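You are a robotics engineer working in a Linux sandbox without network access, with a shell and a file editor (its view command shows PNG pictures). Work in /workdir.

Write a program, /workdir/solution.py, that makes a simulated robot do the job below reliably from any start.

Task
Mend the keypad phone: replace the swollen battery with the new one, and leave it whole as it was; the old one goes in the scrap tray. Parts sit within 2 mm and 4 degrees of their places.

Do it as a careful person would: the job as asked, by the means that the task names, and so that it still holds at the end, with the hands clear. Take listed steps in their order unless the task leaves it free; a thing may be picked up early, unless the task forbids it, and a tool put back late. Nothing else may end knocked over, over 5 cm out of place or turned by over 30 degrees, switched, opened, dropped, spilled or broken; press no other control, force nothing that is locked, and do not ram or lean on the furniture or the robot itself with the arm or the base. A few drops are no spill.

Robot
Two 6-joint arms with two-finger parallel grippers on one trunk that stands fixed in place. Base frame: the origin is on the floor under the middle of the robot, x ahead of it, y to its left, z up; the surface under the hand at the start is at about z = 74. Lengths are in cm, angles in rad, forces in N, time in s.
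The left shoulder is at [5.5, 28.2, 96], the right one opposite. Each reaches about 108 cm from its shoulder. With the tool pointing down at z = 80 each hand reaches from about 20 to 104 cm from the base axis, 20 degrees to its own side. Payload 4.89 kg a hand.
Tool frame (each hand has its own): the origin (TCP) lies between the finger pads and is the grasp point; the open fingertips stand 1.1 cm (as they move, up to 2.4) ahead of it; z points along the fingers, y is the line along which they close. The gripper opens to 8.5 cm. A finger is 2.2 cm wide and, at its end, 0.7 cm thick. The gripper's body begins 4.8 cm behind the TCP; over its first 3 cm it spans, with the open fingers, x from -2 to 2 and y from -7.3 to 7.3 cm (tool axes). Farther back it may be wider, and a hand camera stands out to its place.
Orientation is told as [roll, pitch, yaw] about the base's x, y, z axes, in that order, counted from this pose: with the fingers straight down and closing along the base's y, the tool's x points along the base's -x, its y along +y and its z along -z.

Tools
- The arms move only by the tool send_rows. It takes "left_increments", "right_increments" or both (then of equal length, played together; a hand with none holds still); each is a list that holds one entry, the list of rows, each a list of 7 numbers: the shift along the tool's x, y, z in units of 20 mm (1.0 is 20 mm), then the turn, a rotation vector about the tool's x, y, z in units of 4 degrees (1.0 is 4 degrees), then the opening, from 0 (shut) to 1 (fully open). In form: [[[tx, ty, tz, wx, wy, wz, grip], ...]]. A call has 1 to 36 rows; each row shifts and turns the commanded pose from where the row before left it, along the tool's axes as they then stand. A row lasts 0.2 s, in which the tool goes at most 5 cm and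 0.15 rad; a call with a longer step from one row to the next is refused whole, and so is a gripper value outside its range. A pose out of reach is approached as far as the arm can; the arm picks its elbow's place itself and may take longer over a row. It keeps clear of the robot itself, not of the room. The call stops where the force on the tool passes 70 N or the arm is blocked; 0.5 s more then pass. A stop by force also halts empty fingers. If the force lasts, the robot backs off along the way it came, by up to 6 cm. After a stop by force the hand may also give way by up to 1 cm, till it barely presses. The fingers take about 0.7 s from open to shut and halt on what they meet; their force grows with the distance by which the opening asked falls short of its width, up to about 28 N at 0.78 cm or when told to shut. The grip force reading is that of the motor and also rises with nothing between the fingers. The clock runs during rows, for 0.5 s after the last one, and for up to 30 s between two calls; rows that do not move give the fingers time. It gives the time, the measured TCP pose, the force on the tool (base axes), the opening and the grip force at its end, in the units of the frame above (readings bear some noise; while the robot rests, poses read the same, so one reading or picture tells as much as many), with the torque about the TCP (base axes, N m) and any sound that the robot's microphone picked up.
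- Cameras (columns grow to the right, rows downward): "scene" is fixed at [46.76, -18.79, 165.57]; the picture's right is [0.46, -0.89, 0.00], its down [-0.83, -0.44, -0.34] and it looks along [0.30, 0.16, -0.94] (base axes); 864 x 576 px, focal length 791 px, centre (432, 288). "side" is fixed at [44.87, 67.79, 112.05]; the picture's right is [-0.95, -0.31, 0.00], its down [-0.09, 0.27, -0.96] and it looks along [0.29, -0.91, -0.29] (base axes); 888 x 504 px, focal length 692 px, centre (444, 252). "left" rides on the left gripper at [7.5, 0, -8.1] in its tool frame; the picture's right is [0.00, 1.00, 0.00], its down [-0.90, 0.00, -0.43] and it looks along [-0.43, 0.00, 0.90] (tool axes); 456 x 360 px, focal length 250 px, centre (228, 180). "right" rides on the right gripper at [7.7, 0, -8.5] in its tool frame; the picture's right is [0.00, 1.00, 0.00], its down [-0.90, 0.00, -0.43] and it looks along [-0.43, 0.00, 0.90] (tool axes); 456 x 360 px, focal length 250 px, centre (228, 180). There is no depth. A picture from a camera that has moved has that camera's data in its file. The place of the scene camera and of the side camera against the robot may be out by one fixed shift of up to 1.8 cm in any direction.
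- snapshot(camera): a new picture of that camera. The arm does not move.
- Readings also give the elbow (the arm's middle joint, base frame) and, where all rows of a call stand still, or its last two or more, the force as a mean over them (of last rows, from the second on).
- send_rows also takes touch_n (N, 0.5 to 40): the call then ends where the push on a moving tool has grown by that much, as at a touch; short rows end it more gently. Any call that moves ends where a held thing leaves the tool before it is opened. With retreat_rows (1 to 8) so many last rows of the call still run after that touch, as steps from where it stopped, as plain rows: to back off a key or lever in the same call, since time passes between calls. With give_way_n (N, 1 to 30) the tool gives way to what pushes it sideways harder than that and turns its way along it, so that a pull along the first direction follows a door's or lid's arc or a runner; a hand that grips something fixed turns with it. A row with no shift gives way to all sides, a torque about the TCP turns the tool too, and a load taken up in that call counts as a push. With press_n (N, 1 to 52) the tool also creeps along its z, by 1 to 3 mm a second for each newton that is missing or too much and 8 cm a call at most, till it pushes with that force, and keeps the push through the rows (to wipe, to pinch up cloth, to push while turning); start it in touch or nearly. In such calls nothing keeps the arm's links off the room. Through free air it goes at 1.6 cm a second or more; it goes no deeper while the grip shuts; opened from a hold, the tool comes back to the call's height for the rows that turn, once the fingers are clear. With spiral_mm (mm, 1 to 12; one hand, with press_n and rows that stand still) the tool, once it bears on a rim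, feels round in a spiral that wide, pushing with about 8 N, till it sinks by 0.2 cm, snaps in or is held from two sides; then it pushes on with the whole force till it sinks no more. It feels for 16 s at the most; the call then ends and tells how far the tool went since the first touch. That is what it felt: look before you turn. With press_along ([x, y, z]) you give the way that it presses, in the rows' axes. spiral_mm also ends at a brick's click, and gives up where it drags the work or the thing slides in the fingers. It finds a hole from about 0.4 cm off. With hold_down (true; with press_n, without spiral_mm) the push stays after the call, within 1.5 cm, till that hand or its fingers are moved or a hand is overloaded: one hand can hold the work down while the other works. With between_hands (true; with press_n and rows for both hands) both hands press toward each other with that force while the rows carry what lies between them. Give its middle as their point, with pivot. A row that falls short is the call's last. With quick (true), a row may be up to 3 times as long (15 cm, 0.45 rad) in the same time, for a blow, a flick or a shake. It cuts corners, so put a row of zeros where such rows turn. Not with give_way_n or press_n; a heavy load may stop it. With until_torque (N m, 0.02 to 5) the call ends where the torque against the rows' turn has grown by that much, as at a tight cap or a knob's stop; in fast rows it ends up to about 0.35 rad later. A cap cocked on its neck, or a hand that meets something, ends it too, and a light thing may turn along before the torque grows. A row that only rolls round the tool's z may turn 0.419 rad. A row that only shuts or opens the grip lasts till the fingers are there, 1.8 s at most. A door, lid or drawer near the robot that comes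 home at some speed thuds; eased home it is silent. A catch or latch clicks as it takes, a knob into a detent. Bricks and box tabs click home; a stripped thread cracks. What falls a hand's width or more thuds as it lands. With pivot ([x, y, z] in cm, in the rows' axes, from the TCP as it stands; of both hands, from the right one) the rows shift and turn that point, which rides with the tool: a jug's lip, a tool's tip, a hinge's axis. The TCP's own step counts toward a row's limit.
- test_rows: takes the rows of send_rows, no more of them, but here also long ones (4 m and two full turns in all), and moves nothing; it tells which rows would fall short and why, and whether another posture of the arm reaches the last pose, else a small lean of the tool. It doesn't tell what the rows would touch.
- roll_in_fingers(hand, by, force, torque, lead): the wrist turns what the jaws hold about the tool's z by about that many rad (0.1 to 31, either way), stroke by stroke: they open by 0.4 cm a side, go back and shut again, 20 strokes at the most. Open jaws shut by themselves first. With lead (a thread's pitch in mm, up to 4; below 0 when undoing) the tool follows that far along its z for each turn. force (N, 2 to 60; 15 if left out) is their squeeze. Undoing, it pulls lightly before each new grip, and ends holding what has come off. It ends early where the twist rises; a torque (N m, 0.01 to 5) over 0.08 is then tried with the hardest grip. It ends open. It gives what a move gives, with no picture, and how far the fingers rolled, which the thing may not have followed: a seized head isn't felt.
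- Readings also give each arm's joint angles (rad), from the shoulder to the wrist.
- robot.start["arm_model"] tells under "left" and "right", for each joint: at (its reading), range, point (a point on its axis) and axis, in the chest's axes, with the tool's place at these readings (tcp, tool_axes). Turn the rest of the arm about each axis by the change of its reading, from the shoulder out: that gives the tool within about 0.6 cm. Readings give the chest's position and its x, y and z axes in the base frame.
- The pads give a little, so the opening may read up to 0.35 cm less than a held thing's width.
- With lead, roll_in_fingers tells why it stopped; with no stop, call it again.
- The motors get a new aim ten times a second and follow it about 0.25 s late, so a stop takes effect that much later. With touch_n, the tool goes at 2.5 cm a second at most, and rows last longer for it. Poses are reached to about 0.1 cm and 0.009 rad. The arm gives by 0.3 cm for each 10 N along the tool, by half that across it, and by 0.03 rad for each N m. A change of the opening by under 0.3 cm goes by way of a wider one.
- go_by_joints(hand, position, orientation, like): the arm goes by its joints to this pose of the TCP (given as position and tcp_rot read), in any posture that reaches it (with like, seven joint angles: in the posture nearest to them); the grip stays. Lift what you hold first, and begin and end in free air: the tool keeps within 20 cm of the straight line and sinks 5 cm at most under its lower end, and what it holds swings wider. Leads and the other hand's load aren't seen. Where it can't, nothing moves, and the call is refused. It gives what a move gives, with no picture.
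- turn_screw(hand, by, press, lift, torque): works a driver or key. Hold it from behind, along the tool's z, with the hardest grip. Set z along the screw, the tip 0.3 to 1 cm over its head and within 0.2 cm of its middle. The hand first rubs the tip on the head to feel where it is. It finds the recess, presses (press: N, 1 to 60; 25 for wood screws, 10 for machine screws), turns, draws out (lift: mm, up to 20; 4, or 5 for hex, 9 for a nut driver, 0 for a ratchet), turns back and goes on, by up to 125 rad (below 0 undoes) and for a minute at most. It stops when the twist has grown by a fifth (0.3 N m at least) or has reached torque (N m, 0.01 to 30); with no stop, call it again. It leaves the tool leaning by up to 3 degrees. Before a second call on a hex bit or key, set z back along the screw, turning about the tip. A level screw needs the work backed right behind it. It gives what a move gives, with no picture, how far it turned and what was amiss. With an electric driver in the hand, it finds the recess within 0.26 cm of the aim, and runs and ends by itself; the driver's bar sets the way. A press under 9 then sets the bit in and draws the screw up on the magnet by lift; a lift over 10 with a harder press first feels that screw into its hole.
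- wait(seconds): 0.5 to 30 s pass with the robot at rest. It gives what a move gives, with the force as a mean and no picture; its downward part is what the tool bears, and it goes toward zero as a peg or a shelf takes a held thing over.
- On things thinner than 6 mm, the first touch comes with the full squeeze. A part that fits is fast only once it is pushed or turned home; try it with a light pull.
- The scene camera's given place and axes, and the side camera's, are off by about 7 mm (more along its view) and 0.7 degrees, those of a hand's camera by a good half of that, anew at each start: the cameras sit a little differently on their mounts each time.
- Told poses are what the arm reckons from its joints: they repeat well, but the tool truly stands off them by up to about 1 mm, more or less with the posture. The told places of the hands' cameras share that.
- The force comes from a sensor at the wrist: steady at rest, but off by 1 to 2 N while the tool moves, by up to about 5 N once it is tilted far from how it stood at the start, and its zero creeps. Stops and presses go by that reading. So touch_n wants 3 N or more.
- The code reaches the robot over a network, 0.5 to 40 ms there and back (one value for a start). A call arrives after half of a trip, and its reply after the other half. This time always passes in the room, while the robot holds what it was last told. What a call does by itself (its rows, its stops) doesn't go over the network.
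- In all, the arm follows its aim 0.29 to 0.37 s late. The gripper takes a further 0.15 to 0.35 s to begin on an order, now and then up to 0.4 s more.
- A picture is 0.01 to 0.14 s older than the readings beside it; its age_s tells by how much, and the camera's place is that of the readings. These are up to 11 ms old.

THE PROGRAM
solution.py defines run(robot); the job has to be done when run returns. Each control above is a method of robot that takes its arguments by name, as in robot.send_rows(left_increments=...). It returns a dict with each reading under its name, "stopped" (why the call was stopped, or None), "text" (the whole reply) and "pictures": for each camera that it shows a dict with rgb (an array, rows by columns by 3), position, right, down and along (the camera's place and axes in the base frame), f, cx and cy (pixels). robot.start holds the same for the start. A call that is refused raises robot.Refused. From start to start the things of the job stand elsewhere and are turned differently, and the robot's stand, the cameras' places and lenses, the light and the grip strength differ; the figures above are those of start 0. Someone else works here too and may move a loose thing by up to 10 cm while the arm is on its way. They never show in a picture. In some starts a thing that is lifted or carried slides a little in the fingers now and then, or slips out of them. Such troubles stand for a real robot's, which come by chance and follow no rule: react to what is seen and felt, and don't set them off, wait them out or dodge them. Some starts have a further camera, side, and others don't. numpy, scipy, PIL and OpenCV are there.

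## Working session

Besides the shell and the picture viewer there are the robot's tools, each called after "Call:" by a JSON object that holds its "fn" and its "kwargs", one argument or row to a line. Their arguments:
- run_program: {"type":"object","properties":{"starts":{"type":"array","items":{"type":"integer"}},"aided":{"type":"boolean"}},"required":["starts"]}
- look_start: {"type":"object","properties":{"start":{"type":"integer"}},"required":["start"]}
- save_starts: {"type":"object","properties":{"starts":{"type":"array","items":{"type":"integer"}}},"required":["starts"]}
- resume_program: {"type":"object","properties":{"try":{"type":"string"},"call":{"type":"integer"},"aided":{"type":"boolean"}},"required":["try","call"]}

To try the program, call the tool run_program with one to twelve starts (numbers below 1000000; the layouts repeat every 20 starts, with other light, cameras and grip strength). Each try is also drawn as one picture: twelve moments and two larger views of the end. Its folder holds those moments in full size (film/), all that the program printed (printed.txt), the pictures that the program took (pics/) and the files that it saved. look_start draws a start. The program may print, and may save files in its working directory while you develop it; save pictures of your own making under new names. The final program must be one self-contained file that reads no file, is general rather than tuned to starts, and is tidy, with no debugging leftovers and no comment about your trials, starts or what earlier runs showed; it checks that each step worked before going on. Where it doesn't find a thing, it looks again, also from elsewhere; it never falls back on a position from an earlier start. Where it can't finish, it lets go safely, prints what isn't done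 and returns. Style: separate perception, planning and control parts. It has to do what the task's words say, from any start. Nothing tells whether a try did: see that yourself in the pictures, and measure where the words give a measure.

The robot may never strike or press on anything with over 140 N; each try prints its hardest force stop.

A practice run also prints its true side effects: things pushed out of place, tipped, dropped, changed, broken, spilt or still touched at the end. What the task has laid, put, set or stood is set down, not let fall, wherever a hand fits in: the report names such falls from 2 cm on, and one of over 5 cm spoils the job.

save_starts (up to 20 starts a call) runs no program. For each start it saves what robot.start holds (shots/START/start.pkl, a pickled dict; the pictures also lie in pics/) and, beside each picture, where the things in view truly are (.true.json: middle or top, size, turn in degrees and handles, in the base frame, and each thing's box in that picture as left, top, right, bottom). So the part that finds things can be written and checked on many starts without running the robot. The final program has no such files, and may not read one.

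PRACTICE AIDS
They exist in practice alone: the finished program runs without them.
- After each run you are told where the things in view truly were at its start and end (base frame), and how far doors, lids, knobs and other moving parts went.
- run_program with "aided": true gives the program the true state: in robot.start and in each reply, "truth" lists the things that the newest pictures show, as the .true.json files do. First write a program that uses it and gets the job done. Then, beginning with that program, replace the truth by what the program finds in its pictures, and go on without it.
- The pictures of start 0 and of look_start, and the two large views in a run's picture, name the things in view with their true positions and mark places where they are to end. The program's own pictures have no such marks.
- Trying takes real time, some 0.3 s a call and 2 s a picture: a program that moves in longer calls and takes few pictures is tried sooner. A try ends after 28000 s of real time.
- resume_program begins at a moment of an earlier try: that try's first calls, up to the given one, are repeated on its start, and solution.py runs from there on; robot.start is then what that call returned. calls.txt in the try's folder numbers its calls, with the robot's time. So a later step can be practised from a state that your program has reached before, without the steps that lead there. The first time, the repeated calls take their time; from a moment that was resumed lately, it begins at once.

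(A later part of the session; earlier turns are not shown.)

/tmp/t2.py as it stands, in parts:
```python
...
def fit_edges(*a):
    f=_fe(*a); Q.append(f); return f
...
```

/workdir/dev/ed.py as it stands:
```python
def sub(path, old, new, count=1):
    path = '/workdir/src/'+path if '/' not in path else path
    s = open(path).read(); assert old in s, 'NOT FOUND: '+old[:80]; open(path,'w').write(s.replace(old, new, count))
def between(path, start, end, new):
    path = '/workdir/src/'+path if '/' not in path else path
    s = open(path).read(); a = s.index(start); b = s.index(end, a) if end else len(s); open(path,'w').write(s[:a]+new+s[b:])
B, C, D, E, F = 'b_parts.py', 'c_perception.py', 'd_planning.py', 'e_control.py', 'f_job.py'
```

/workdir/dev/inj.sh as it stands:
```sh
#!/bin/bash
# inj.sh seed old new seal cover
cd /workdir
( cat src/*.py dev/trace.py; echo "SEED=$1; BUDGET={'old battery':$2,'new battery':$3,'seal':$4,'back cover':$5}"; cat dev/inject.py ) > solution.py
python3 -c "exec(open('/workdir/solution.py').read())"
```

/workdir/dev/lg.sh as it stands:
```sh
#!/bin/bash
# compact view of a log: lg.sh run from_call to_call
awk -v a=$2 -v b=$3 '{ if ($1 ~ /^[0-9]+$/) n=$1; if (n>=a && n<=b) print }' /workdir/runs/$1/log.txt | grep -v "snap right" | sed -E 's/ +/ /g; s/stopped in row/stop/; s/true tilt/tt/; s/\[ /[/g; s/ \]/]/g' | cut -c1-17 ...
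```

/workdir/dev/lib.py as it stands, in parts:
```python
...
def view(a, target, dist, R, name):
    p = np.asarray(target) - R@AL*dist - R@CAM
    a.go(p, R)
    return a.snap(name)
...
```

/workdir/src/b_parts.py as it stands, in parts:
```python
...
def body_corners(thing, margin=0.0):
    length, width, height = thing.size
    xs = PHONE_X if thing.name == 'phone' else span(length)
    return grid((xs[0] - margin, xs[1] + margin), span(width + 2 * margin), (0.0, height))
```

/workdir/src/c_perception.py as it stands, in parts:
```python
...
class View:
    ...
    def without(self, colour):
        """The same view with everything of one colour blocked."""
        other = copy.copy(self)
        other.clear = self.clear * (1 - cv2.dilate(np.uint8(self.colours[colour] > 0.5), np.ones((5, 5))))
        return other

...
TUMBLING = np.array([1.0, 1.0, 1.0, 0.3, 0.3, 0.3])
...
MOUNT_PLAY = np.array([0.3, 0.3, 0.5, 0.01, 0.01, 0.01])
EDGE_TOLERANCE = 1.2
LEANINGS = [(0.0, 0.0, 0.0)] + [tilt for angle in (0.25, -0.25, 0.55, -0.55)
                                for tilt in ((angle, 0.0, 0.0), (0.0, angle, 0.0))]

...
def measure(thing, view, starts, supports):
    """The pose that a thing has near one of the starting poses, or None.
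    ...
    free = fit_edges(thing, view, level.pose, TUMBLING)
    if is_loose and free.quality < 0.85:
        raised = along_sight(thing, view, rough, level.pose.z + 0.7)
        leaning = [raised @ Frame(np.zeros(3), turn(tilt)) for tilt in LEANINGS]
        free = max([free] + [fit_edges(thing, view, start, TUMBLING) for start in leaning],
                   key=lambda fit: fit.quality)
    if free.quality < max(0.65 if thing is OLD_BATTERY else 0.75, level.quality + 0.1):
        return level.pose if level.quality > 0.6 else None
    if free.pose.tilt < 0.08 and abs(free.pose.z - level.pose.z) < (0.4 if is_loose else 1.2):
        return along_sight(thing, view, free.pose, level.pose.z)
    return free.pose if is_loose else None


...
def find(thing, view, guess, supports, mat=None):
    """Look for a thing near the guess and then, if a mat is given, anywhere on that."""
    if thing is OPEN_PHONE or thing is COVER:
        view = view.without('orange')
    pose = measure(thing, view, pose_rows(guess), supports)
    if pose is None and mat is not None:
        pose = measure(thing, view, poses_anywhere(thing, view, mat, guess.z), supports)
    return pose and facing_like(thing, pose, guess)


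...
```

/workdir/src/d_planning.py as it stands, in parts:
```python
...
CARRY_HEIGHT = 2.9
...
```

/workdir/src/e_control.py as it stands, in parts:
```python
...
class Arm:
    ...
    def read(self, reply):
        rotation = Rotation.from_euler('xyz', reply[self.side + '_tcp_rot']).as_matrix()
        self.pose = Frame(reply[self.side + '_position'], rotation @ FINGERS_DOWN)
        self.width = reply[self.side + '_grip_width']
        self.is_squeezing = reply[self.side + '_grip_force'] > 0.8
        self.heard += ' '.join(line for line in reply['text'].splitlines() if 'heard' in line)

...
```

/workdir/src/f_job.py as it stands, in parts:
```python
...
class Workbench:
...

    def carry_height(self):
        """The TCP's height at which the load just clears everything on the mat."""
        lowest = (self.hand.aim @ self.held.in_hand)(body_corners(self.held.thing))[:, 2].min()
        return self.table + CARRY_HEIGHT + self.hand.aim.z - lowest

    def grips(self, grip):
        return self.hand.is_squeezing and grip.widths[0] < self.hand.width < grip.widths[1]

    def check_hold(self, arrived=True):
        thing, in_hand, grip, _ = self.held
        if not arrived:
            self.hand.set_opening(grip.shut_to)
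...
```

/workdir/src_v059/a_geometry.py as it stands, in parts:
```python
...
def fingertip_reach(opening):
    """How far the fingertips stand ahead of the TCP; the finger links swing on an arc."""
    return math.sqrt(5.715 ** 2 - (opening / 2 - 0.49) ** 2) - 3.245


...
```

View /tmp/m.png

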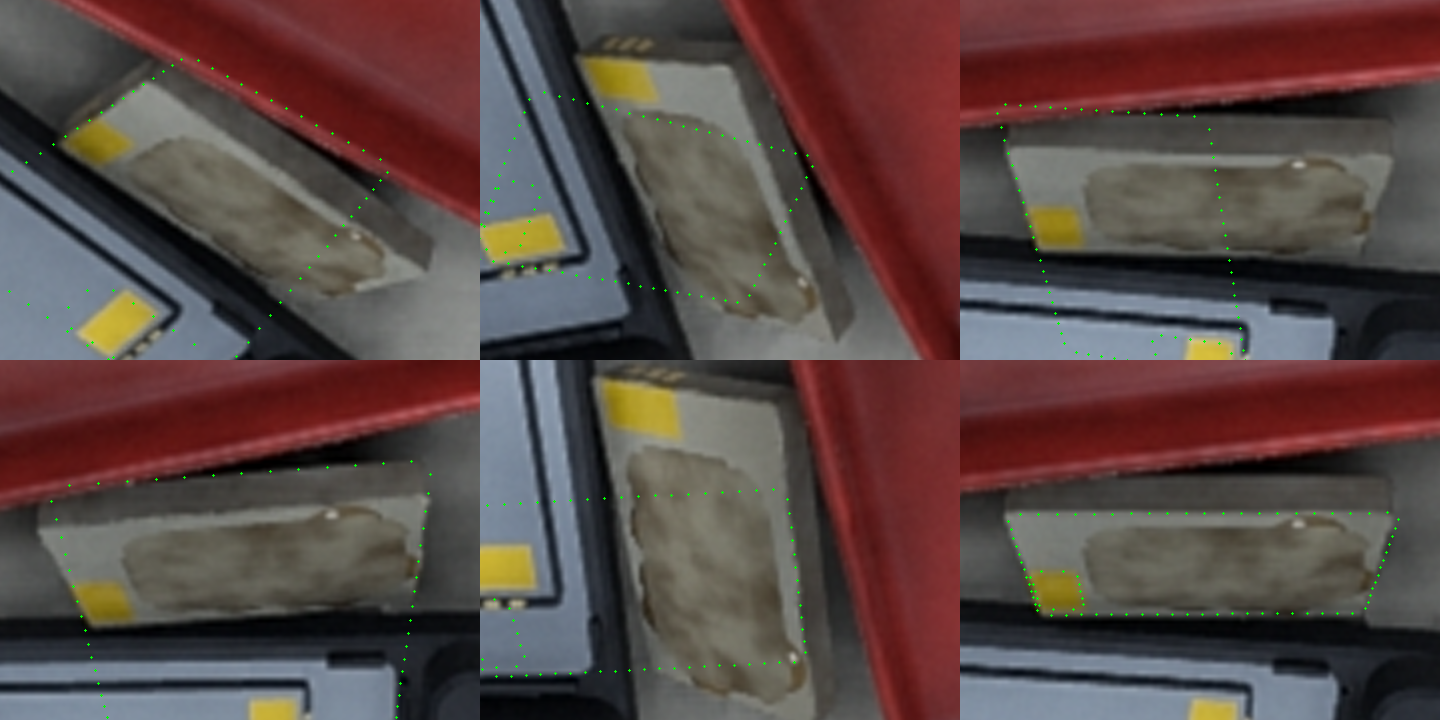

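```bash
cd /workdir && python3 - <<'E'
exec(open('dev/ed.py').read())
sub(C,"""        view = view.without('orange')
    pose = measure(""","""        view = view.without('orange')
    if guess.tilt > LEAST_LEANING:
        fit = fit_edges(thing, view, guess, TUMBLING)
        if fit.quality > 0.75 and fit.pose.tilt > LEAST_LEANING:
            return fit.pose
    pose = measure(""")
sub(C,"if free.pose.tilt < 0.08 and","if free.pose.tilt < LEAST_LEANING and")
sub(C,"EDGE_TOLERANCE = 1.2\n","EDGE_TOLERANCE = 1.2\nLEAST_LEANING = 0.08\n")
between(F,"    def carry_height(self):","    def grips(","""    def carry_height(self):
        \"\"\"The TCP's height at which load and fingertips just clear everything on the mat.

        A load that was taken askew may hang lower than it is thought to.
        \"\"\"
        aim, (thing, in_hand, _, is_square) = self.hand.aim, self.held
        hanging = aim.z - (aim @ in_hand)(body_corners(thing))[:, 2].min()
        fingers = fingertip_reach(self.hand.width) + 0.5 * self.hand.width * math.sin(aim.tilt)
        return self.table + CARRY_HEIGHT + max(hanging, fingers - 0.15) + 1.0 * (not is_square)

""")
E
time python3 dev/ob.py; dev/lg.sh 066_start29 84 140 | grep -v "^ [0-9]" | cut -c1-150 | head -50
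```

```text
tilt 0-3: n=94 none=0 bad=0 med [0.09  0.005 0.252 0.   ] p90 [0.143 0.055 0.57  0.   ]
tilt 3-90: n=54 none=10 bad=5 med [0.1   0.167 0.426 0.833] p90 [0.389 0.311 2.295 6.048]
064_start20/s140.pkl 20 [ 0.62  0.37  3.57  1.56 80.99]
064_start20/s149.pkl 20 [ 0.71  0.52  3.58  1.68 80.98]
064_start20/s158.pkl 20 [ 0.53  0.29  2.38  0.49 80.93]
064_start20/s176.pkl 20 [ 0.55  0.28  2.47  0.47 80.93]
066_start12/s088.pkl 34 None
066_start12/s090.pkl 34 None
066_start12/s092.pkl 34 [ 0.38  0.32  2.09 -8.63 81.01]
066_start12/s096.pkl 34 None
066_start12/s098.pkl 34 [ 0.18 -0.23  2.04 12.82 94.05]
066_start12/s100.pkl 34 None
066_start12/s102.pkl 34 None
066_start12/s104.pkl 34 None
066_start12/s108.pkl 34 None
066_start12/s114.pkl 34 None
066_start12/s116.pkl 34 None
066_start12/s120.pkl 34 None
066_start12/s124.pkl 34 [  0.25   0.06   0.7  -11.3   94.  ]
066_start12/s126.pkl 34 [ 0.39 -0.51  0.2  10.66 94.  ]
066_start29/s089.pkl 19 [ 0.15 -0.76  2.41 -7.92 80.95]
## INJECT old battery f=0.56
## Trying again: the old battery slipped from the fingers.
let_go
scrap_old_battery
 find old battery: [76.68 5.76 73.99] yaw 115.1 tilt 0.0 ERR [-0.1 -0.37 -0.41] +0.1 tt 19 q=[0.0, 0.0, 0.0, 0.0, 0.0, 0.93, 0.93, 0.86, 0.86, 0.93]
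 find old battery: [76.29 5.71 74.39] yaw 117.0 tilt 0.0 ERR [0.01 0. -0.01] +2.0 tt 19 q=[1.0]
 find scrap tray: [79.14 4.04 73.99] yaw -15.5 tilt 0.0 ERR [-0.08 0.04 -0.01] +0.5 tt 0 q=[0.83, 0.83, 1.0, 0.83, 0.83]
fit new battery
 find new battery: [78.24 23.54 75.29] yaw -103.4 tilt 0.0 ERR [-0.02 -0.07 -0.01] -0.4 tt 0 q=[0.91, 0.91, 0.91, 0.91, 0.91]
fetch new battery
let_go
calibrate phone
 find phone: [64.56 13.19 73.99] yaw -88.8 tilt 0.0 ERR [-0.5 -0.26 -0.01] +0.2 tt 0 q=[0.49, 0.49, 0.49, 0.49, 0.49, 0.49, 0.49, 0.49, 0.49, 0.49, 1.
 CAL [1.0, 1.0, 1.0, 1.0] [-0.04 -0.43 0.22 -0.25 -0.35 0.14]
 find new battery: [78.2 23.59 75.29] yaw -103.5 tilt 0.0 ERR [-0.07 -0.12 -0.01] -0.5 tt 0 q=[0.93, 0.93, 0.93, 0.93, 0.93]
take new battery
lay_out new battery
lower
 -> lower 0.02004732836411449 
let_go
fit new battery
 find new battery: [58.69 26.68 73.99] yaw -88.7 tilt 0.0 ERR [0.02 -0.11 -0.01] +0.3 tt 0 q=[0.91, 0.93, 0.91, 0.91, 0.91]
take new battery
insert new battery
## INJECT new battery f=0.91
## Trying again: the new battery slipped from the fingers.
let_go
fit new battery
 find new battery: [64.04 18.72 76.16] yaw -88.6 tilt 1.1 ERR [0.08 -0.07 0.16] +0.4 tt 1 q=[0.48, 0.48, 0.43, 0.48, 0.38, 0.4, 0.4, 0.4, 0.4, 0.4, 0.
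take new battery
lay_out new battery
lower
## INJECT new battery f=0.41
## Trying again: the new battery slipped from the fingers.
let_go
fit new battery
 find new battery: [61.14 23.34 73.99] yaw -96.1 tilt 0.0 ERR [0.06 -0.05 -0.01] -0.1 tt 0 q=[0.9, 0.9, 0.9, 0.9, 0.9]
take new battery
insert new battery
## INJECT new battery f=0.43
## Trying again: the new battery slipped from the fingers.
let_go
fit new battery
 find new battery: [61.79 23.61 73.99] yaw -87.9 tilt 0.0 ERR [0.08 -0.11 -0.01] +0.1 tt 0 q=[0.93, 0.93, 0.93, 0.93, 0.93]
take new battery
insert new battery
## INJECT new battery f=0.29
real	0m26.894s
user	0m26.741s
sys	0m0.222s
```

```bash
cd /workdir && dev/lg.sh 066_start20 200 300 | cut -c1-150 | awk '/fit seal/{f=1} f' | head -90
```

```text
fit seal
 205 [373.9] r n=13 p=[61.51 -1.18 80.99] F=[0.4 -0.2 0.2] w=8.53 gf=0.0 
 find seal: [61.43 -1.14 75.05] yaw 162.7 tilt 0.0 ERR [-0.07 0.12 0.05] -0.3 tt 0 q=[1.0]
take seal
 207 [376.6] r n=10 touch_n p=[61.39 -1.11 77.58] F=[0.1 0. 0.5] w=5.52 gf=0.0 
 208 [378.1] r n=1 p=[61.38 -1.1 77.66] F=[0.2 0.2 2.1] w=3.12 gf=2.3 
insert seal
 209 [381.8] r n=15 p=[71.54 -5.17 79.54] F=[-0.2 0.6 -0.3] w=3.0 gf=0.1 
## Trying again: the seal slipped from the fingers.
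let_go
 210 [382.7] r n=1 p=[71.52 -5.17 81.] F=[0.2 0.1 0.] w=3.0 gf=0.1 
fit seal
 211 [384.4] r n=2 p=[71.53 -5.17 81.01] F=[-0.2 0.6 -0.1] w=8.53 gf=0.1 
 find seal: [64.29 -2.24 74.82] yaw -168.5 tilt 14.3 ERR [0.08 -0.18 0.82] +1.5 tt 14 q=[0.5, 0.57, 0.48, 0.52, 0.43, 0.97]
 213 [387.2] r n=9 p=[64.3 -2.18 80.99] F=[0.7 0.1 -0.2] w=8.53 gf=0.1 
 find seal: [64.06 -2.47 74.95] yaw -169.5 tilt 9.9 ERR [0.35 0.01 0.95] +0.5 tt 14 q=[0.72, 0.54, 0.72, 0.72, 0.72, 0.72, 0.54, 0.72, 0.72, 0.72, 0.9
 find phone: [70.3 -9.25 74.] yaw -107.0 tilt 0.0 ERR [0.08 0.14 -0.] -0.0 tt 0 q=[0.96]
take seal
 215 [391.0] r n=14 touch_n p=[64.31 -2.69 76.77] F=[-0.2 0.5 0.8] w=5.52 gf=0.0 
 216 [393.2] r n=1 p=[64.37 -2.59 77.15] F=[0.3 1.4 6.] w=3.12 gf=3.5 
lay_out seal
lower
 217 [396.5] r n=13 p=[61.18 -18.96 79.74] F=[0. 0.2 0.3] w=3.04 gf=2.8 
 218 [399.9] r n=18 touch_n p=[61.16 -18.94 76.34] F=[0.5 0. 1.] w=3.04 gf=2.4 stop 14 TOUCH
 -> lower 0.12087051531891291 
 219 [401.6] r n=1 p=[61.24 -18.92 76.35] F=[0.3 -0.2 0.6] w=8.53 gf=0.1 
 220 [402.9] r n=3 p=[61.22 -18.92 80.95] F=[0.3 0. 0.4] w=8.53 gf=0.0 
fit seal
 221 [404.0] r n=2 p=[61.25 -18.97 81.03] F=[-0.1 0.1 -0.1] w=8.53 gf=0.1 
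 find seal: [61.37 -18.75 74.] yaw -107.2 tilt 0.0 ERR [0.03 0.08 -0.] -0.2 tt 0 q=[1.0]
take seal
 223 [407.3] r n=13 touch_n p=[61.36 -18.77 76.49] F=[-0.1 0. 0.1] w=5.52 gf=0.0 
 224 [408.8] r n=1 p=[61.36 -18.76 76.54] F=[-0.4 -0.4 2.8] w=3.0 gf=2.3 
insert seal
 225 [412.1] r n=13 p=[71.59 -5.13 79.33] F=[-0.2 -0.5 0.6] w=2.95 gf=0.1 
## Trying again: the seal slipped from the fingers.
let_go
 226 [413.0] r n=1 p=[71.57 -5.14 80.95] F=[-0.1 0.3 0.5] w=2.95 gf=0.0 
fit seal
 227 [414.7] r n=2 p=[71.57 -5.14 80.96] F=[-0.7 0. 0.1] w=8.53 gf=0.1 
 find seal: None q=[]
search seal
 229 [417.7] r n=11 p=[74.57 -5.08 94.] F=[0. 0.1 0.] w=8.53 gf=0.1 
 find seal: [61.29 -18.6 74.] yaw -107.6 tilt 0.0 ERR [0.07 0.12 -0.] +0.4 tt 0 q=[1.0]
 231 [420.8] r n=11 p=[61.29 -18.62 81.01] F=[0.1 0.3 0.3] w=8.53 gf=0.1 
 find seal: [61.21 -18.64 74.] yaw -107.7 tilt 0.0 ERR [0.13 0.06 -0.] +0.3 tt 0 q=[1.0]
take seal
 233 [424.2] r n=13 touch_n p=[61.16 -18.64 76.45] F=[-0.2 0.3 0.2] w=5.52 gf=0.1 
 234 [425.4] r n=1 p=[61.15 -18.63 76.5] F=[0.1 0.4 2.6] w=3.12 gf=2.3 
insert seal
 235 [428.7] r n=13 p=[71.53 -5.14 79.32] F=[-0.4 0. 0.3] w=3.0 gf=0.1 
## Trying again: the seal slipped from the fingers.
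let_go
 236 [429.6] r n=1 p=[71.57 -5.14 80.99] F=[0. 0.4 0.3] w=3.0 gf=0.0 
fit seal
 237 [431.4] r n=2 p=[71.51 -5.14 80.99] F=[0.1 0.3 0.2] w=8.48 gf=0.0 
 find seal: [67.56 -10.76 75.04] yaw -98.2 tilt 14.5 ERR [0.11 0.37 1.04] -0.2 tt 20 q=[0.49, 0.49, 0.49, 0.49, 0.44, 0.54, 0.54, 0.58, 0.54, 0.54, 0.
 239 [433.0] r n=3 p=[67.53 -10.78 80.97] F=[-0.1 0.5 0.2] w=8.48 gf=0.1 
 find seal: [67.49 -11.04 75.36] yaw -97.9 tilt 20.3 ERR [0.4 0.35 1.36] +0.1 tt 20 q=[0.53, 0.53, 0.54, 0.53, 0.53, 0.49, 0.49, 0.47, 0.49, 0.49, 0.5
 find phone: [70.27 -9.21 74.] yaw -107.1 tilt 0.0 ERR [0.04 0.1 -0.] -0.1 tt 0 q=[1.0]
take seal
 241 [437.3] r n=16 touch_n p=[66.85 -11.08 77.05] F=[0.4 0.1 0.4] w=5.47 gf=0.0 
 242 [439.2] r n=1 p=[66.88 -11.08 77.17] F=[0.1 -0.1 2.7] w=3.36 gf=10.7 
lay_out seal
lower
 243 [441.8] r n=9 p=[61.22 -18.9 79.7] F=[0.2 -0.4 0.3] w=3.0 gf=2.7 
 244 [444.4] r n=19 touch_n p=[61.26 -18.89 76.51] F=[-0.4 -0.2 0.2] w=3.44 gf=1.3 stop 11 TOUCH
 -> lower 0.6092100521353672 
 245 [446.1] r n=1 p=[61.27 -18.95 76.55] F=[-0.2 0.2 0.2] w=8.48 gf=0.1 
 246 [447.4] r n=3 p=[61.29 -18.95 81.03] F=[-0.4 0.4 0.1] w=8.48 gf=0.1 
fit seal
 247 [448.5] r n=2 p=[61.31 -18.95 81.03] F=[0. -0.1 -0.2] w=8.48 gf=0.0 
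 find seal: [61.33 -18.85 74.] yaw -107.3 tilt 0.0 ERR [0.13 0.08 -0.] -0.3 tt 0 q=[1.0]
take seal
 249 [451.9] r n=13 touch_n p=[61.34 -18.89 76.44] F=[0. 0. 0.5] w=5.47 gf=0.0 
 250 [453.4] r n=1 p=[61.34 -18.89 76.48] F=[-0.1 0.3 1.2] w=3.12 gf=2.3 
insert seal
 251 [456.7] r n=13 p=[71.52 -5.15 79.35] F=[-0.2 -0.2 0.3] w=3.12 gf=2.0 
 held[0.01 0.08 0.] seal: [71.61 -5.14 76.87] yaw -107.6 tilt 0.1 ERR [0.13 0.05 -0.03] -0.6 tt 0 q=[1.0]
 find phone: [70.27 -9.22 74.] yaw -107.1 tilt 0.0 ERR [0.06 0.1 -0.] -0.1 tt 0 q=[1.0]
lower
 253 [458.3] r n=4 p=[70.12 -9.26 79.39] F=[-0.1 0.6 0.6] w=3.12 gf=2.4 
 254 [460.6] r n=17 touch_n p=[70.16 -9.24 78.06] F=[0. 0.2 0.3] w=3.12 gf=1.7 stop 9 TOUCH
 -> lower 0.5804516285538739 
 255 [462.1] r n=1 p=[70.17 -9.23 78.07] F=[-0.1 0. 0.8] w=8.53 gf=0.0 
 256 [463.3] r n=2 p=[70.16 -9.32 81.02] F=[-0.3 0.2 0.] w=8.53 gf=0.0 
fit seal
 257 [464.4] r n=2 p=[70.21 -9.2 81.05] F=[0. 0.2 0.2] w=8.53 gf=0.0 
 find seal: [70.28 -9.16 75.] yaw -107.1 tilt 0.0 ERR [0.04 0.09 -0.1] -0.1 tt 0 q=[1.0]
 find phone: [70.27 -9.24 74.] yaw -107.1 tilt 0.0 ERR [0.07 0.1 -0.] -0.1 tt 0 q=[1.0]
```

```bash
cd /workdir && cat dev/sm.py; for d in runs/05[0-9]_* runs/06*; do [ -f $d/log.txt ] && echo "$d $(grep -c INJECT $d/log.txt) $(grep '## Try' $d/log.txt | sed 's/## Trying again: //' | sort | uniq -c | tr -s ' ' | tr '\n' ';')"; done | awk 'NF>2' | cut -c1-260
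```

```text
import sys, re, glob
# one line per run: steps, touch heights, sounds, stops, setbacks
for pat in sys.argv[1:]:
  for d in sorted(glob.glob(f'/workdir/runs/{pat}*'), key=lambda s:int(s.split('start')[-1])):
    out=[]; n=0
    short={'take_cover_off':'COV','loosen_seal':'LOO','free_old_battery':'FREE','lay_seal_across':'across','lift_seal_off':'liftoff','scrap_old_battery':'SCRAP','fit new battery':'NB','fit seal':'SE','fit back cover':'BC','press_home':'press','fetch':'fetch','lay_out':'layout','search':'search','slide':'slide'}
    for l in open(d+'/log.txt'):
        m=re.match(r'\s+(\d+) ',l)
        if m: n=int(m.group(1))
        for k,v in short.items():
            if l.startswith(k): out.append(v)
        if '-> lower' in l: out.append('%.2f'%float(l.split()[2]))
        if 'heard' in l: out.append('<'+l.split('heard')[1].strip(': \n').split(' |')[0]+'>')
        if 'left the tool' in l: out.append(f'!left@{n}')
        if 'stopped in' in l and 'TOUCH' not in l and 'left the tool' not in l: out.append(f'!STOP@{n}')
        if 'side effect' in l: out.append(l)
        if l.startswith('##') and 'has its new' not in l and 'slipped' not in l: out.append(f'[@{n} '+l[3:].strip().replace('Trying again: ','').replace('the ','').replace(' from fingers.','').replace('fingers ','').replace('battery','b')+']')
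    print(d.split('/')[-1], ' '.join(out))
runs/052_start15 0  2 the fingers did not shut on the new battery.; 1 the new battery slipped from the fingers.;
runs/052_start2 0  2 the fingers did not shut on the new battery.; 1 the new battery slipped from the fingers.;
runs/052_start3 0  1 the seal slipped from the fingers.;
runs/055_start4 0  2 the fingers did not shut on the seal.;
runs/055_start7 0  1 the fingers did not shut on the new battery.;
runs/055_start8 0  1 the old battery slipped from the fingers.;
runs/056_start18 0  1 the phone has been moved.;
runs/058_start0 0  10 the seal did not come out of its clips.;
runs/058_start1 0  10 the seal did not come out of its clips.;
runs/058_start12 0  10 the seal did not come out of its clips.;
runs/058_start16 0  10 the seal did not come out of its clips.;
runs/058_start17 0  10 the seal did not come out of its clips.;
runs/058_start18 0  1 the hand was stopped while it carried the seal.; 9 the seal did not come out of its clips.;
runs/059_start16 0  1 the new battery slipped from the fingers.;
runs/061_start20 0  9 a finger met something beside the old battery.; 1 the old battery slipped from the fingers.;
runs/061_start23 0  1 the new battery slipped from the fingers.; 1 the old battery slipped from the fingers.;
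runs/061_start28 0  9 a finger met something beside the old battery.; 1 the old battery slipped from the fingers.;
runs/064_start20 0  1 the new battery slipped from the fingers.; 10 the old battery had to be slid to where the fingers have room.; 1 the old battery slipped from the fingers.;
runs/066_start1 6  5 the new battery slipped from the fingers.; 1 the old battery slipped from the fingers.;
runs/066_start12 10  1 a finger met something beside the old battery.; 1 the fingers did not shut on the new battery.; 1 the fingers had no room around the old battery.; 5 the new battery slipped from the fingers.; 3 the old battery could not be measured.; 5 t
runs/066_start20 9  5 the new battery slipped from the fingers.; 5 the old battery slipped from the fingers.; 3 the seal slipped from the fingers.;
runs/066_start29 6  5 the new battery slipped from the fingers.; 1 the old battery slipped from the fingers.;
```

```bash
cd /workdir && grep -E "^ +(209|225|235) " runs/066_start20/log.txt | cut -c1-300; for r in 052_start3 059_start16 061_start23 064_start20 055_start8; do echo $r; grep -B3 "slipped" runs/$r/log.txt | cut -c1-260; done; grep -h -A2 "^insert seal" runs/06[01]*/log.txt | grep " r n=" | cut -c1-120
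```

```text
   209 [381.8] r n=15  p=[71.54 -5.17 79.54] F=[-0.2  0.6 -0.3] w=3.0 gf=0.1 
   225 [412.1] r n=13  p=[71.59 -5.13 79.33] F=[-0.2 -0.5  0.6] w=2.95 gf=0.1 
   235 [428.7] r n=13  p=[71.53 -5.14 79.32] F=[-0.4  0.   0.3] w=3.0 gf=0.1 
052_start3
   94 [161.5] r n=1  p=[56.88 -2.36 77.73] F=[-1.  -1.8  5.2] w=2.07 gf=36.6 
insert seal
   95 [165.1] r n=15  p=[75.03  3.53 79.58] F=[-0.9 -2.6  0.9] w=0.27 gf=32.8 
## Trying again: the seal slipped from the fingers.
059_start16
insert new battery
   101 [193.8] r n=12  p=[66.7  -0.14 79.24] F=[-0.6 -1.   0.5] w=0.0 gf=16.3 stopped in row 10 the held thing left the tool; the commanded pose is now the measured one
   102 [194.7] r n=1  p=[66.67 -0.22 79.22] F=[-0.2  0.2  0.3] w=0.0 gf=15.6 
## Trying again: the new battery slipped from the fingers.
061_start23
   68 [125.5] r n=1  p=[68.26 -5.24 77.28] F=[ 0.5 -0.6  1.1] w=5.62 gf=23.1 
   69 [128.8] r n=13  p=[ 74.18 -22.15  79.01] F=[ 0.1 -0.1  0.9] w=0.14 gf=1.4 stopped in row 13 the held thing left the tool; the commanded pose is now the measured one
   70 [129.8] r n=1  p=[ 74.16 -22.14  78.99] F=[-0.3 -0.1  0.8] w=0.0 gf=17.4 
## Trying again: the old battery slipped from the fingers.
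--
insert new battery
   78 [142.4] r n=11  p=[66.18  5.2  79.28] F=[ 0.3 -0.7  0. ] w=0.0 gf=17.3 stopped in row 8 the held thing left the tool; the commanded pose is now the measured one
   79 [143.3] r n=1  p=[66.14  5.26 79.26] F=[ 0.2 -0.2  0.4] w=0.0 gf=17.3 
## Trying again: the new battery slipped from the fingers.
064_start20
   81 [146.2] r n=1  p=[70.41 -9.18 77.31] F=[-0.2  0.3  0.2] w=5.6 gf=22.8 
   82 [148.5] r n=13  p=[ 75.13 -18.5   79.03] F=[ 0.1 -0.3 -0.3] w=0.0 gf=18.8 stopped in row 9 the held thing left the tool; the commanded pose is now the measured one
   83 [149.4] r n=1  p=[ 75.09 -18.37  79.06] F=[-0.1  0.7 -0.3] w=0.0 gf=18.6 
## Trying again: the old battery slipped from the fingers.
--
insert new battery
   193 [313.6] r n=10  p=[71.83 -4.37 79.54] F=[0.2 0.2 0.1] w=0.0 gf=17.2 stopped in row 10 the held thing left the tool; the commanded pose is now the measured one
   194 [314.5] r n=1  p=[71.85 -4.33 79.52] F=[ 0.2  0.3 -0.1] w=0.0 gf=17.0 
## Trying again: the new battery slipped from the fingers.
055_start8
   68 [126.7] r n=1  p=[71.68 10.8  77.25] F=[-0.4 -0.4  1.1] w=5.6 gf=37.2 stops so far: 1, the hardest at 70 N
   69 [128.7] r n=12  p=[72.79  3.53 79.01] F=[-0.3  0.1  1.6] w=2.0 gf=1.6 stops so far: 1, the hardest at 70 N | stopped in row 8 the held thing left the tool; the commanded pose is now the measured one
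   70 [130.1] r n=1  p=[72.82  3.65 79.  ] F=[-0.7 -0.4  1. ] w=0.0 gf=30.4 stops so far: 1, the hardest at 70 N
## Trying again: the old battery slipped from the fingers.
   93 [162.6] r n=15  p=[71.11 -5.04 79.43] F=[ 0.  -0.5  0.3] w=3.1 gf=2.2 
   95 [173.4] r n=15  p=[69.99 -2.16 79.45] F=[ 0.1  0.1 -0.3] w=3.11 gf=2.0 
   101 [179.7] r n=17  p=[72.99 -5.41 79.3 ] F=[ 0.9 -0.4  0.4] w=3.14 gf=2.2 
   93 [163.5] r n=15  p=[47.34 17.45 79.4 ] F=[-0.1 -0.2 -0.2] w=3.04 gf=2.1 
   93 [165.5] r n=15  p=[68.72  4.35 79.46] F=[-0.1  0.2 -0.3] w=3.0 gf=2.0 
   93 [167.5] r n=15  p=[67.91 -8.29 79.41] F=[-0.6  0.2  0.2] w=3.12 gf=2.5 
   97 [166.5] r n=15  p=[65.36 -0.76 79.54] F=[-0.6 -0.1  0.5] w=3.08 gf=2.4 
   93 [165.8] r n=15  p=[63.46 -5.51 79.31] F=[ 0.  -0.8  0.5] w=3.08 gf=2.0 
   115 [205.7] r n=15  p=[80.5   3.51 79.5 ] F=[-0.3 -0.7 -0.4] w=3.13 gf=2.1 
   107 [192.1] r n=15  p=[70.17 -1.48 79.39] F=[ 0.3 -0.2  0.7] w=3.13 gf=2.0 
   93 [163.8] r n=15  p=[78.97 -7.59 79.43] F=[ 0.1 -0.8  0.5] w=3.13 gf=1.8 
   93 [166.1] r n=15  p=[72.22 -2.35 79.48] F=[-0.2  0.   0.5] w=3.09 gf=2.0 
   93 [165.0] r n=15  p=[65.53 -0.68 79.35] F=[0.3 0.  0. ] w=3.0 gf=2.2 
   117 [208.1] r n=16  p=[72.43  8.18 79.33] F=[-0.2 -0.7 -0.4] w=3.12 gf=2.5 
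   113 [212.1] r n=15  p=[64.84 17.04 79.39] F=[ 0.1  0.  -0.6] w=2.92 gf=2.7 
```

```bash
cd /workdir && dev/inj.sh 2 0 0 3 3 && python3 -c "import ast;ast.parse(open('solution.py').read())" && echo ok
```

```text
ok
```

Call:
{"fn": "run_program", "kwargs": {
  "starts": [3,7,10,14],
  "aided": true
}}

```text
start 3: the program ran to its end; ended at 367 s after 213 calls; force stops 0; side effects: none; picture: runs/067_start3/film.png
truly, at the start (base frame, cm): keypad phone middle [68.8, -3.9, 75.0], turned -117.0 degrees; new battery middle [62.9, 10.6, 75.6], turned -71.0 degrees; yellow back cover middle [68.1, -5.1, 75.5], turned -117.0 degrees; scrap top [72.5, -22.0, 74.4], turned -90.0 degrees; nose piece middle [56.2, 25.0, 75.6], turned -90.0 degrees; collet middle [62.5, 25.0, 75.1], turned -90.0 degrees; ball bearing middle [56.2, 32.0, 75.5], turned -90.0 degrees; battery board middle [62.9, 10.6, 74.6], turned -71.0 degrees; chuck body middle [62.5, 32.0, 75.4], turned -90.0 degrees; grey parts board middle [66.0, 28.5, 75.4], turned -90.0 degrees; tool housing middle [75.5, 25.0, 79.0], turned -90.0 degrees; knurled chuck nut middle [69.0, 28.5, 75.3], turned -90.0 degrees; winding rod middle [75.6, 31.9, 79.2], turned -90.0 degrees; scrap tray middle [72.5, -22.0, 75.2], turned -90.0 degrees
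truly, at the end (base frame, cm): keypad phone middle [68.7, -3.9, 75.0], turned -117.0 degrees; new battery middle [68.1, -5.1, 75.3], turned -117.0 degrees; yellow back cover middle [68.1, -5.2, 75.5], turned -117.0 degrees; swollen battery middle [72.5, -21.9, 74.7], turned 91.0 degrees; scrap top [72.5, -22.0, 74.4], turned -90.0 degrees; ball bearing middle [56.2, 32.0, 75.5], turned -90.0 degrees; grey parts board middle [66.0, 58.5, 74.6], turned -90.0 degrees; chuck body middle [62.5, 32.0, 75.4], turned -90.0 degrees; nose piece middle [56.2, 25.0, 75.6], turned -90.0 degrees; gearbox middle [75.5, 55.0, 76.6], turned -90.0 degrees; scrap tray middle [72.5, -22.0, 75.2], turned -90.0 degrees; collet middle [62.5, 25.0, 75.1], turned -90.0 degrees; grey parts board middle [66.0, 28.5, 75.4], turned -90.0 degrees; knurled chuck nut middle [69.0, 28.5, 75.3], turned -90.0 degrees; winding rod middle [75.6, 31.9, 79.2], turned -90.0 degrees; cleaned phone frame middle [76.0, -67.3, 75.7], turned -90.0 degrees
The phone has its new battery and is closed; the old one is in the scrap tray.

start 7: the program ran to its end; ended at 1006 s after 611 calls; force stops 1, the hardest at 70 N; side effects: none; picture: runs/067_start7/film.png
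truly, at the start (base frame, cm): keypad phone middle [71.2, 5.6, 75.0], turned -113.0 degrees; new battery middle [73.0, 20.4, 75.6], turned -108.0 degrees; yellow back cover middle [70.7, 4.3, 75.5], turned -113.0 degrees; scrap top [77.5, -12.0, 74.4], turned -90.0 degrees; nose piece middle [61.2, 35.0, 75.6], turned -90.0 degrees; ball bearing middle [61.2, 42.0, 75.5], turned -90.0 degrees; collet middle [67.5, 35.0, 75.1], turned -90.0 degrees; chuck body middle [67.5, 42.0, 75.4], turned -90.0 degrees; grey parts board middle [71.0, 38.5, 75.4], turned -90.0 degrees; knurled chuck nut middle [74.0, 38.5, 75.3], turned -90.0 degrees; tool housing middle [80.5, 35.0, 79.0], turned -90.0 degrees; battery board middle [73.0, 20.4, 74.6], turned -108.0 degrees; winding rod middle [80.6, 41.9, 79.2], turned -90.0 degrees; scrap tray middle [77.5, -12.0, 75.2], turned -90.0 degrees
truly, at the end (base frame, cm): keypad phone middle [59.0, 21.4, 75.0], turned -92.0 degrees; new battery middle [59.0, 21.4, 75.4], turned -92.0 degrees; battery seal middle [59.0, 21.4, 75.7], turned -92.0 degrees; yellow back cover middle [61.0, -15.9, 74.5], turned -113.0 degrees; swollen battery middle [77.6, -12.1, 74.7], turned 90.0 degrees; scrap top [77.5, -12.0, 74.4], turned -90.0 degrees; ball bearing middle [61.2, 42.0, 75.5], turned -90.0 degrees; nose piece middle [61.2, 35.0, 75.6], turned -90.0 degrees; chuck body middle [67.5, 42.0, 75.4], turned -90.0 degrees; collet middle [67.5, 35.0, 75.1], turned -90.0 degrees; grey parts board middle [71.0, 38.5, 75.4], turned -90.0 degrees; grey parts board middle [71.0, 68.5, 74.6], turned -90.0 degrees; knurled chuck nut middle [74.0, 38.5, 75.3], turned -90.0 degrees; cleaned phone frame middle [81.0, -57.3, 75.7], turned -90.0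 degrees; winding rod middle [80.6, 41.9, 79.2], turned -90.0 degrees
Stopped at fitting the seal: it failed too often.
Not done: fitting the seal; fitting the back cover.

start 10: the program ran to its end; ended at 360 s after 208 calls; force stops 0; side effects: none; picture: runs/067_start10/film.png
truly, at the start (base frame, cm): keypad phone middle [62.4, -9.4, 75.0], turned -110.0 degrees; new battery middle [56.5, 7.7, 75.6], turned -101.0 degrees; yellow back cover middle [61.9, -10.7, 75.5], turned -110.0 degrees; scrap top [62.5, -27.0, 74.4], turned -90.0 degrees; tool housing middle [65.5, 20.0, 79.0], turned -90.0 degrees; winding rod middle [65.6, 26.9, 79.2], turned -90.0 degrees; knurled chuck nut middle [59.0, 23.5, 75.3], turned -90.0 degrees; collet middle [52.5, 20.0, 75.1], turned -90.0 degrees; grey parts board middle [56.0, 23.5, 75.4], turned -90.0 degrees; chuck body middle [52.5, 27.0, 75.4], turned -90.0 degrees; scrap tray middle [62.5, -27.0, 75.2], turned -90.0 degrees; nose piece middle [46.2, 20.0, 75.6], turned -90.0 degrees; battery board middle [56.5, 7.7, 74.6], turned -101.0 degrees; ball bearing middle [46.2, 27.0, 75.5], turned -90.0 degrees; leaflet middle [84.7, -16.5, 87.3], turned -101.0 degrees; leaflet middle [83.4, 38.5, 87.3], turned -90.0 degrees
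truly, at the end (base frame, cm): keypad phone middle [62.4, -9.3, 75.0], turned -111.0 degrees; new battery middle [62.0, -10.6, 75.3], turned -111.0 degrees; yellow back cover middle [61.9, -10.6, 75.5], turned -111.0 degrees; swollen battery middle [62.4, -26.9, 74.7], turned 90.0 degrees; scrap top [62.5, -27.0, 74.4], turned -90.0 degrees; grey parts board middle [56.0, 53.5, 74.6], turned -90.0 degrees; gearbox middle [65.5, 50.0, 76.6], turned -90.0 degrees; scrap tray middle [62.5, -27.0, 75.2], turned -90.0 degrees; ball bearing middle [46.2, 27.0, 75.5], turned -90.0 degrees; chuck body middle [52.5, 27.0, 75.4], turned -90.0 degrees; winding rod middle [65.6, 26.9, 79.2], turned -90.0 degrees; grey parts board middle [56.0, 23.5, 75.4], turned -90.0 degrees; knurled chuck nut middle [59.0, 23.5, 75.3], turned -90.0 degrees; nose piece middle [46.2, 20.0, 75.6], turned -90.0 degrees; collet middle [52.5, 20.0, 75.1], turned -90.0 degrees; cleaned phone frame middle [66.0, -72.3, 75.7], turned -90.0 degrees
The phone has its new battery and is closed; the old one is in the scrap tray.

start 14: the program ran to its end; ended at 1188 s after 724 calls; force stops 0; side effects: none; picture: runs/067_start14/film.png
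truly, at the start (base frame, cm): keypad phone middle [77.4, 2.9, 75.0], turned -126.0 degrees; new battery middle [69.5, 20.7, 75.6], turned -103.0 degrees; yellow back cover middle [76.5, 1.7, 75.5], turned -126.0 degrees; scrap top [77.5, -12.0, 74.4], turned -90.0 degrees; tool housing middle [80.5, 35.0, 79.0], turned -90.0 degrees; winding rod middle [80.6, 41.9, 79.2], turned -90.0 degrees; collet middle [67.5, 35.0, 75.1], turned -90.0 degrees; nose piece middle [61.2, 35.0, 75.6], turned -90.0 degrees; knurled chuck nut middle [74.0, 38.5, 75.3], turned -90.0 degrees; chuck body middle [67.5, 42.0, 75.4], turned -90.0 degrees; ball bearing middle [61.2, 42.0, 75.5], turned -90.0 degrees; grey parts board middle [71.0, 38.5, 75.4], turned -90.0 degrees; battery board middle [69.5, 20.7, 74.6], turned -103.0 degrees; scrap tray middle [77.5, -12.0, 75.2], turned -90.0 degrees; leaflet middle [98.4, 53.5, 87.3], turned -90.0 degrees; gearbox middle [80.5, 65.0, 76.6], turned -90.0 degrees
truly, at the end (base frame, cm): keypad phone middle [78.0, 2.4, 75.0], turned -129.0 degrees; new battery middle [77.1, 1.3, 75.3], turned -129.0 degrees; battery seal middle [77.1, 1.3, 75.4], turned -129.0 degrees; yellow back cover middle [73.0, 4.1, 75.1], turned -129.0 degrees; swollen battery middle [77.6, -12.1, 74.7], turned 90.0 degrees; scrap top [77.5, -12.0, 74.4], turned -90.0 degrees; ball bearing middle [61.2, 42.0, 75.5], turned -90.0 degrees; nose piece middle [61.2, 35.0, 75.6], turned -90.0 degrees; chuck body middle [67.5, 42.0, 75.4], turned -90.0 degrees; collet middle [67.5, 35.0, 75.1], turned -90.0 degrees; grey parts board middle [71.0, 38.5, 75.4], turned -90.0 degrees; grey parts board middle [71.0, 68.5, 74.6], turned -90.0 degrees; knurled chuck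 nut middle [74.0, 38.5, 75.3], turned -90.0 degrees; winding rod middle [80.6, 41.9, 79.2], turned -90.0 degrees; cleaned phone frame middle [81.0, -57.3, 75.7], turned -90.0 degrees
Stopped at fitting the back cover: it failed too often.
Not done: fitting the back cover.
```

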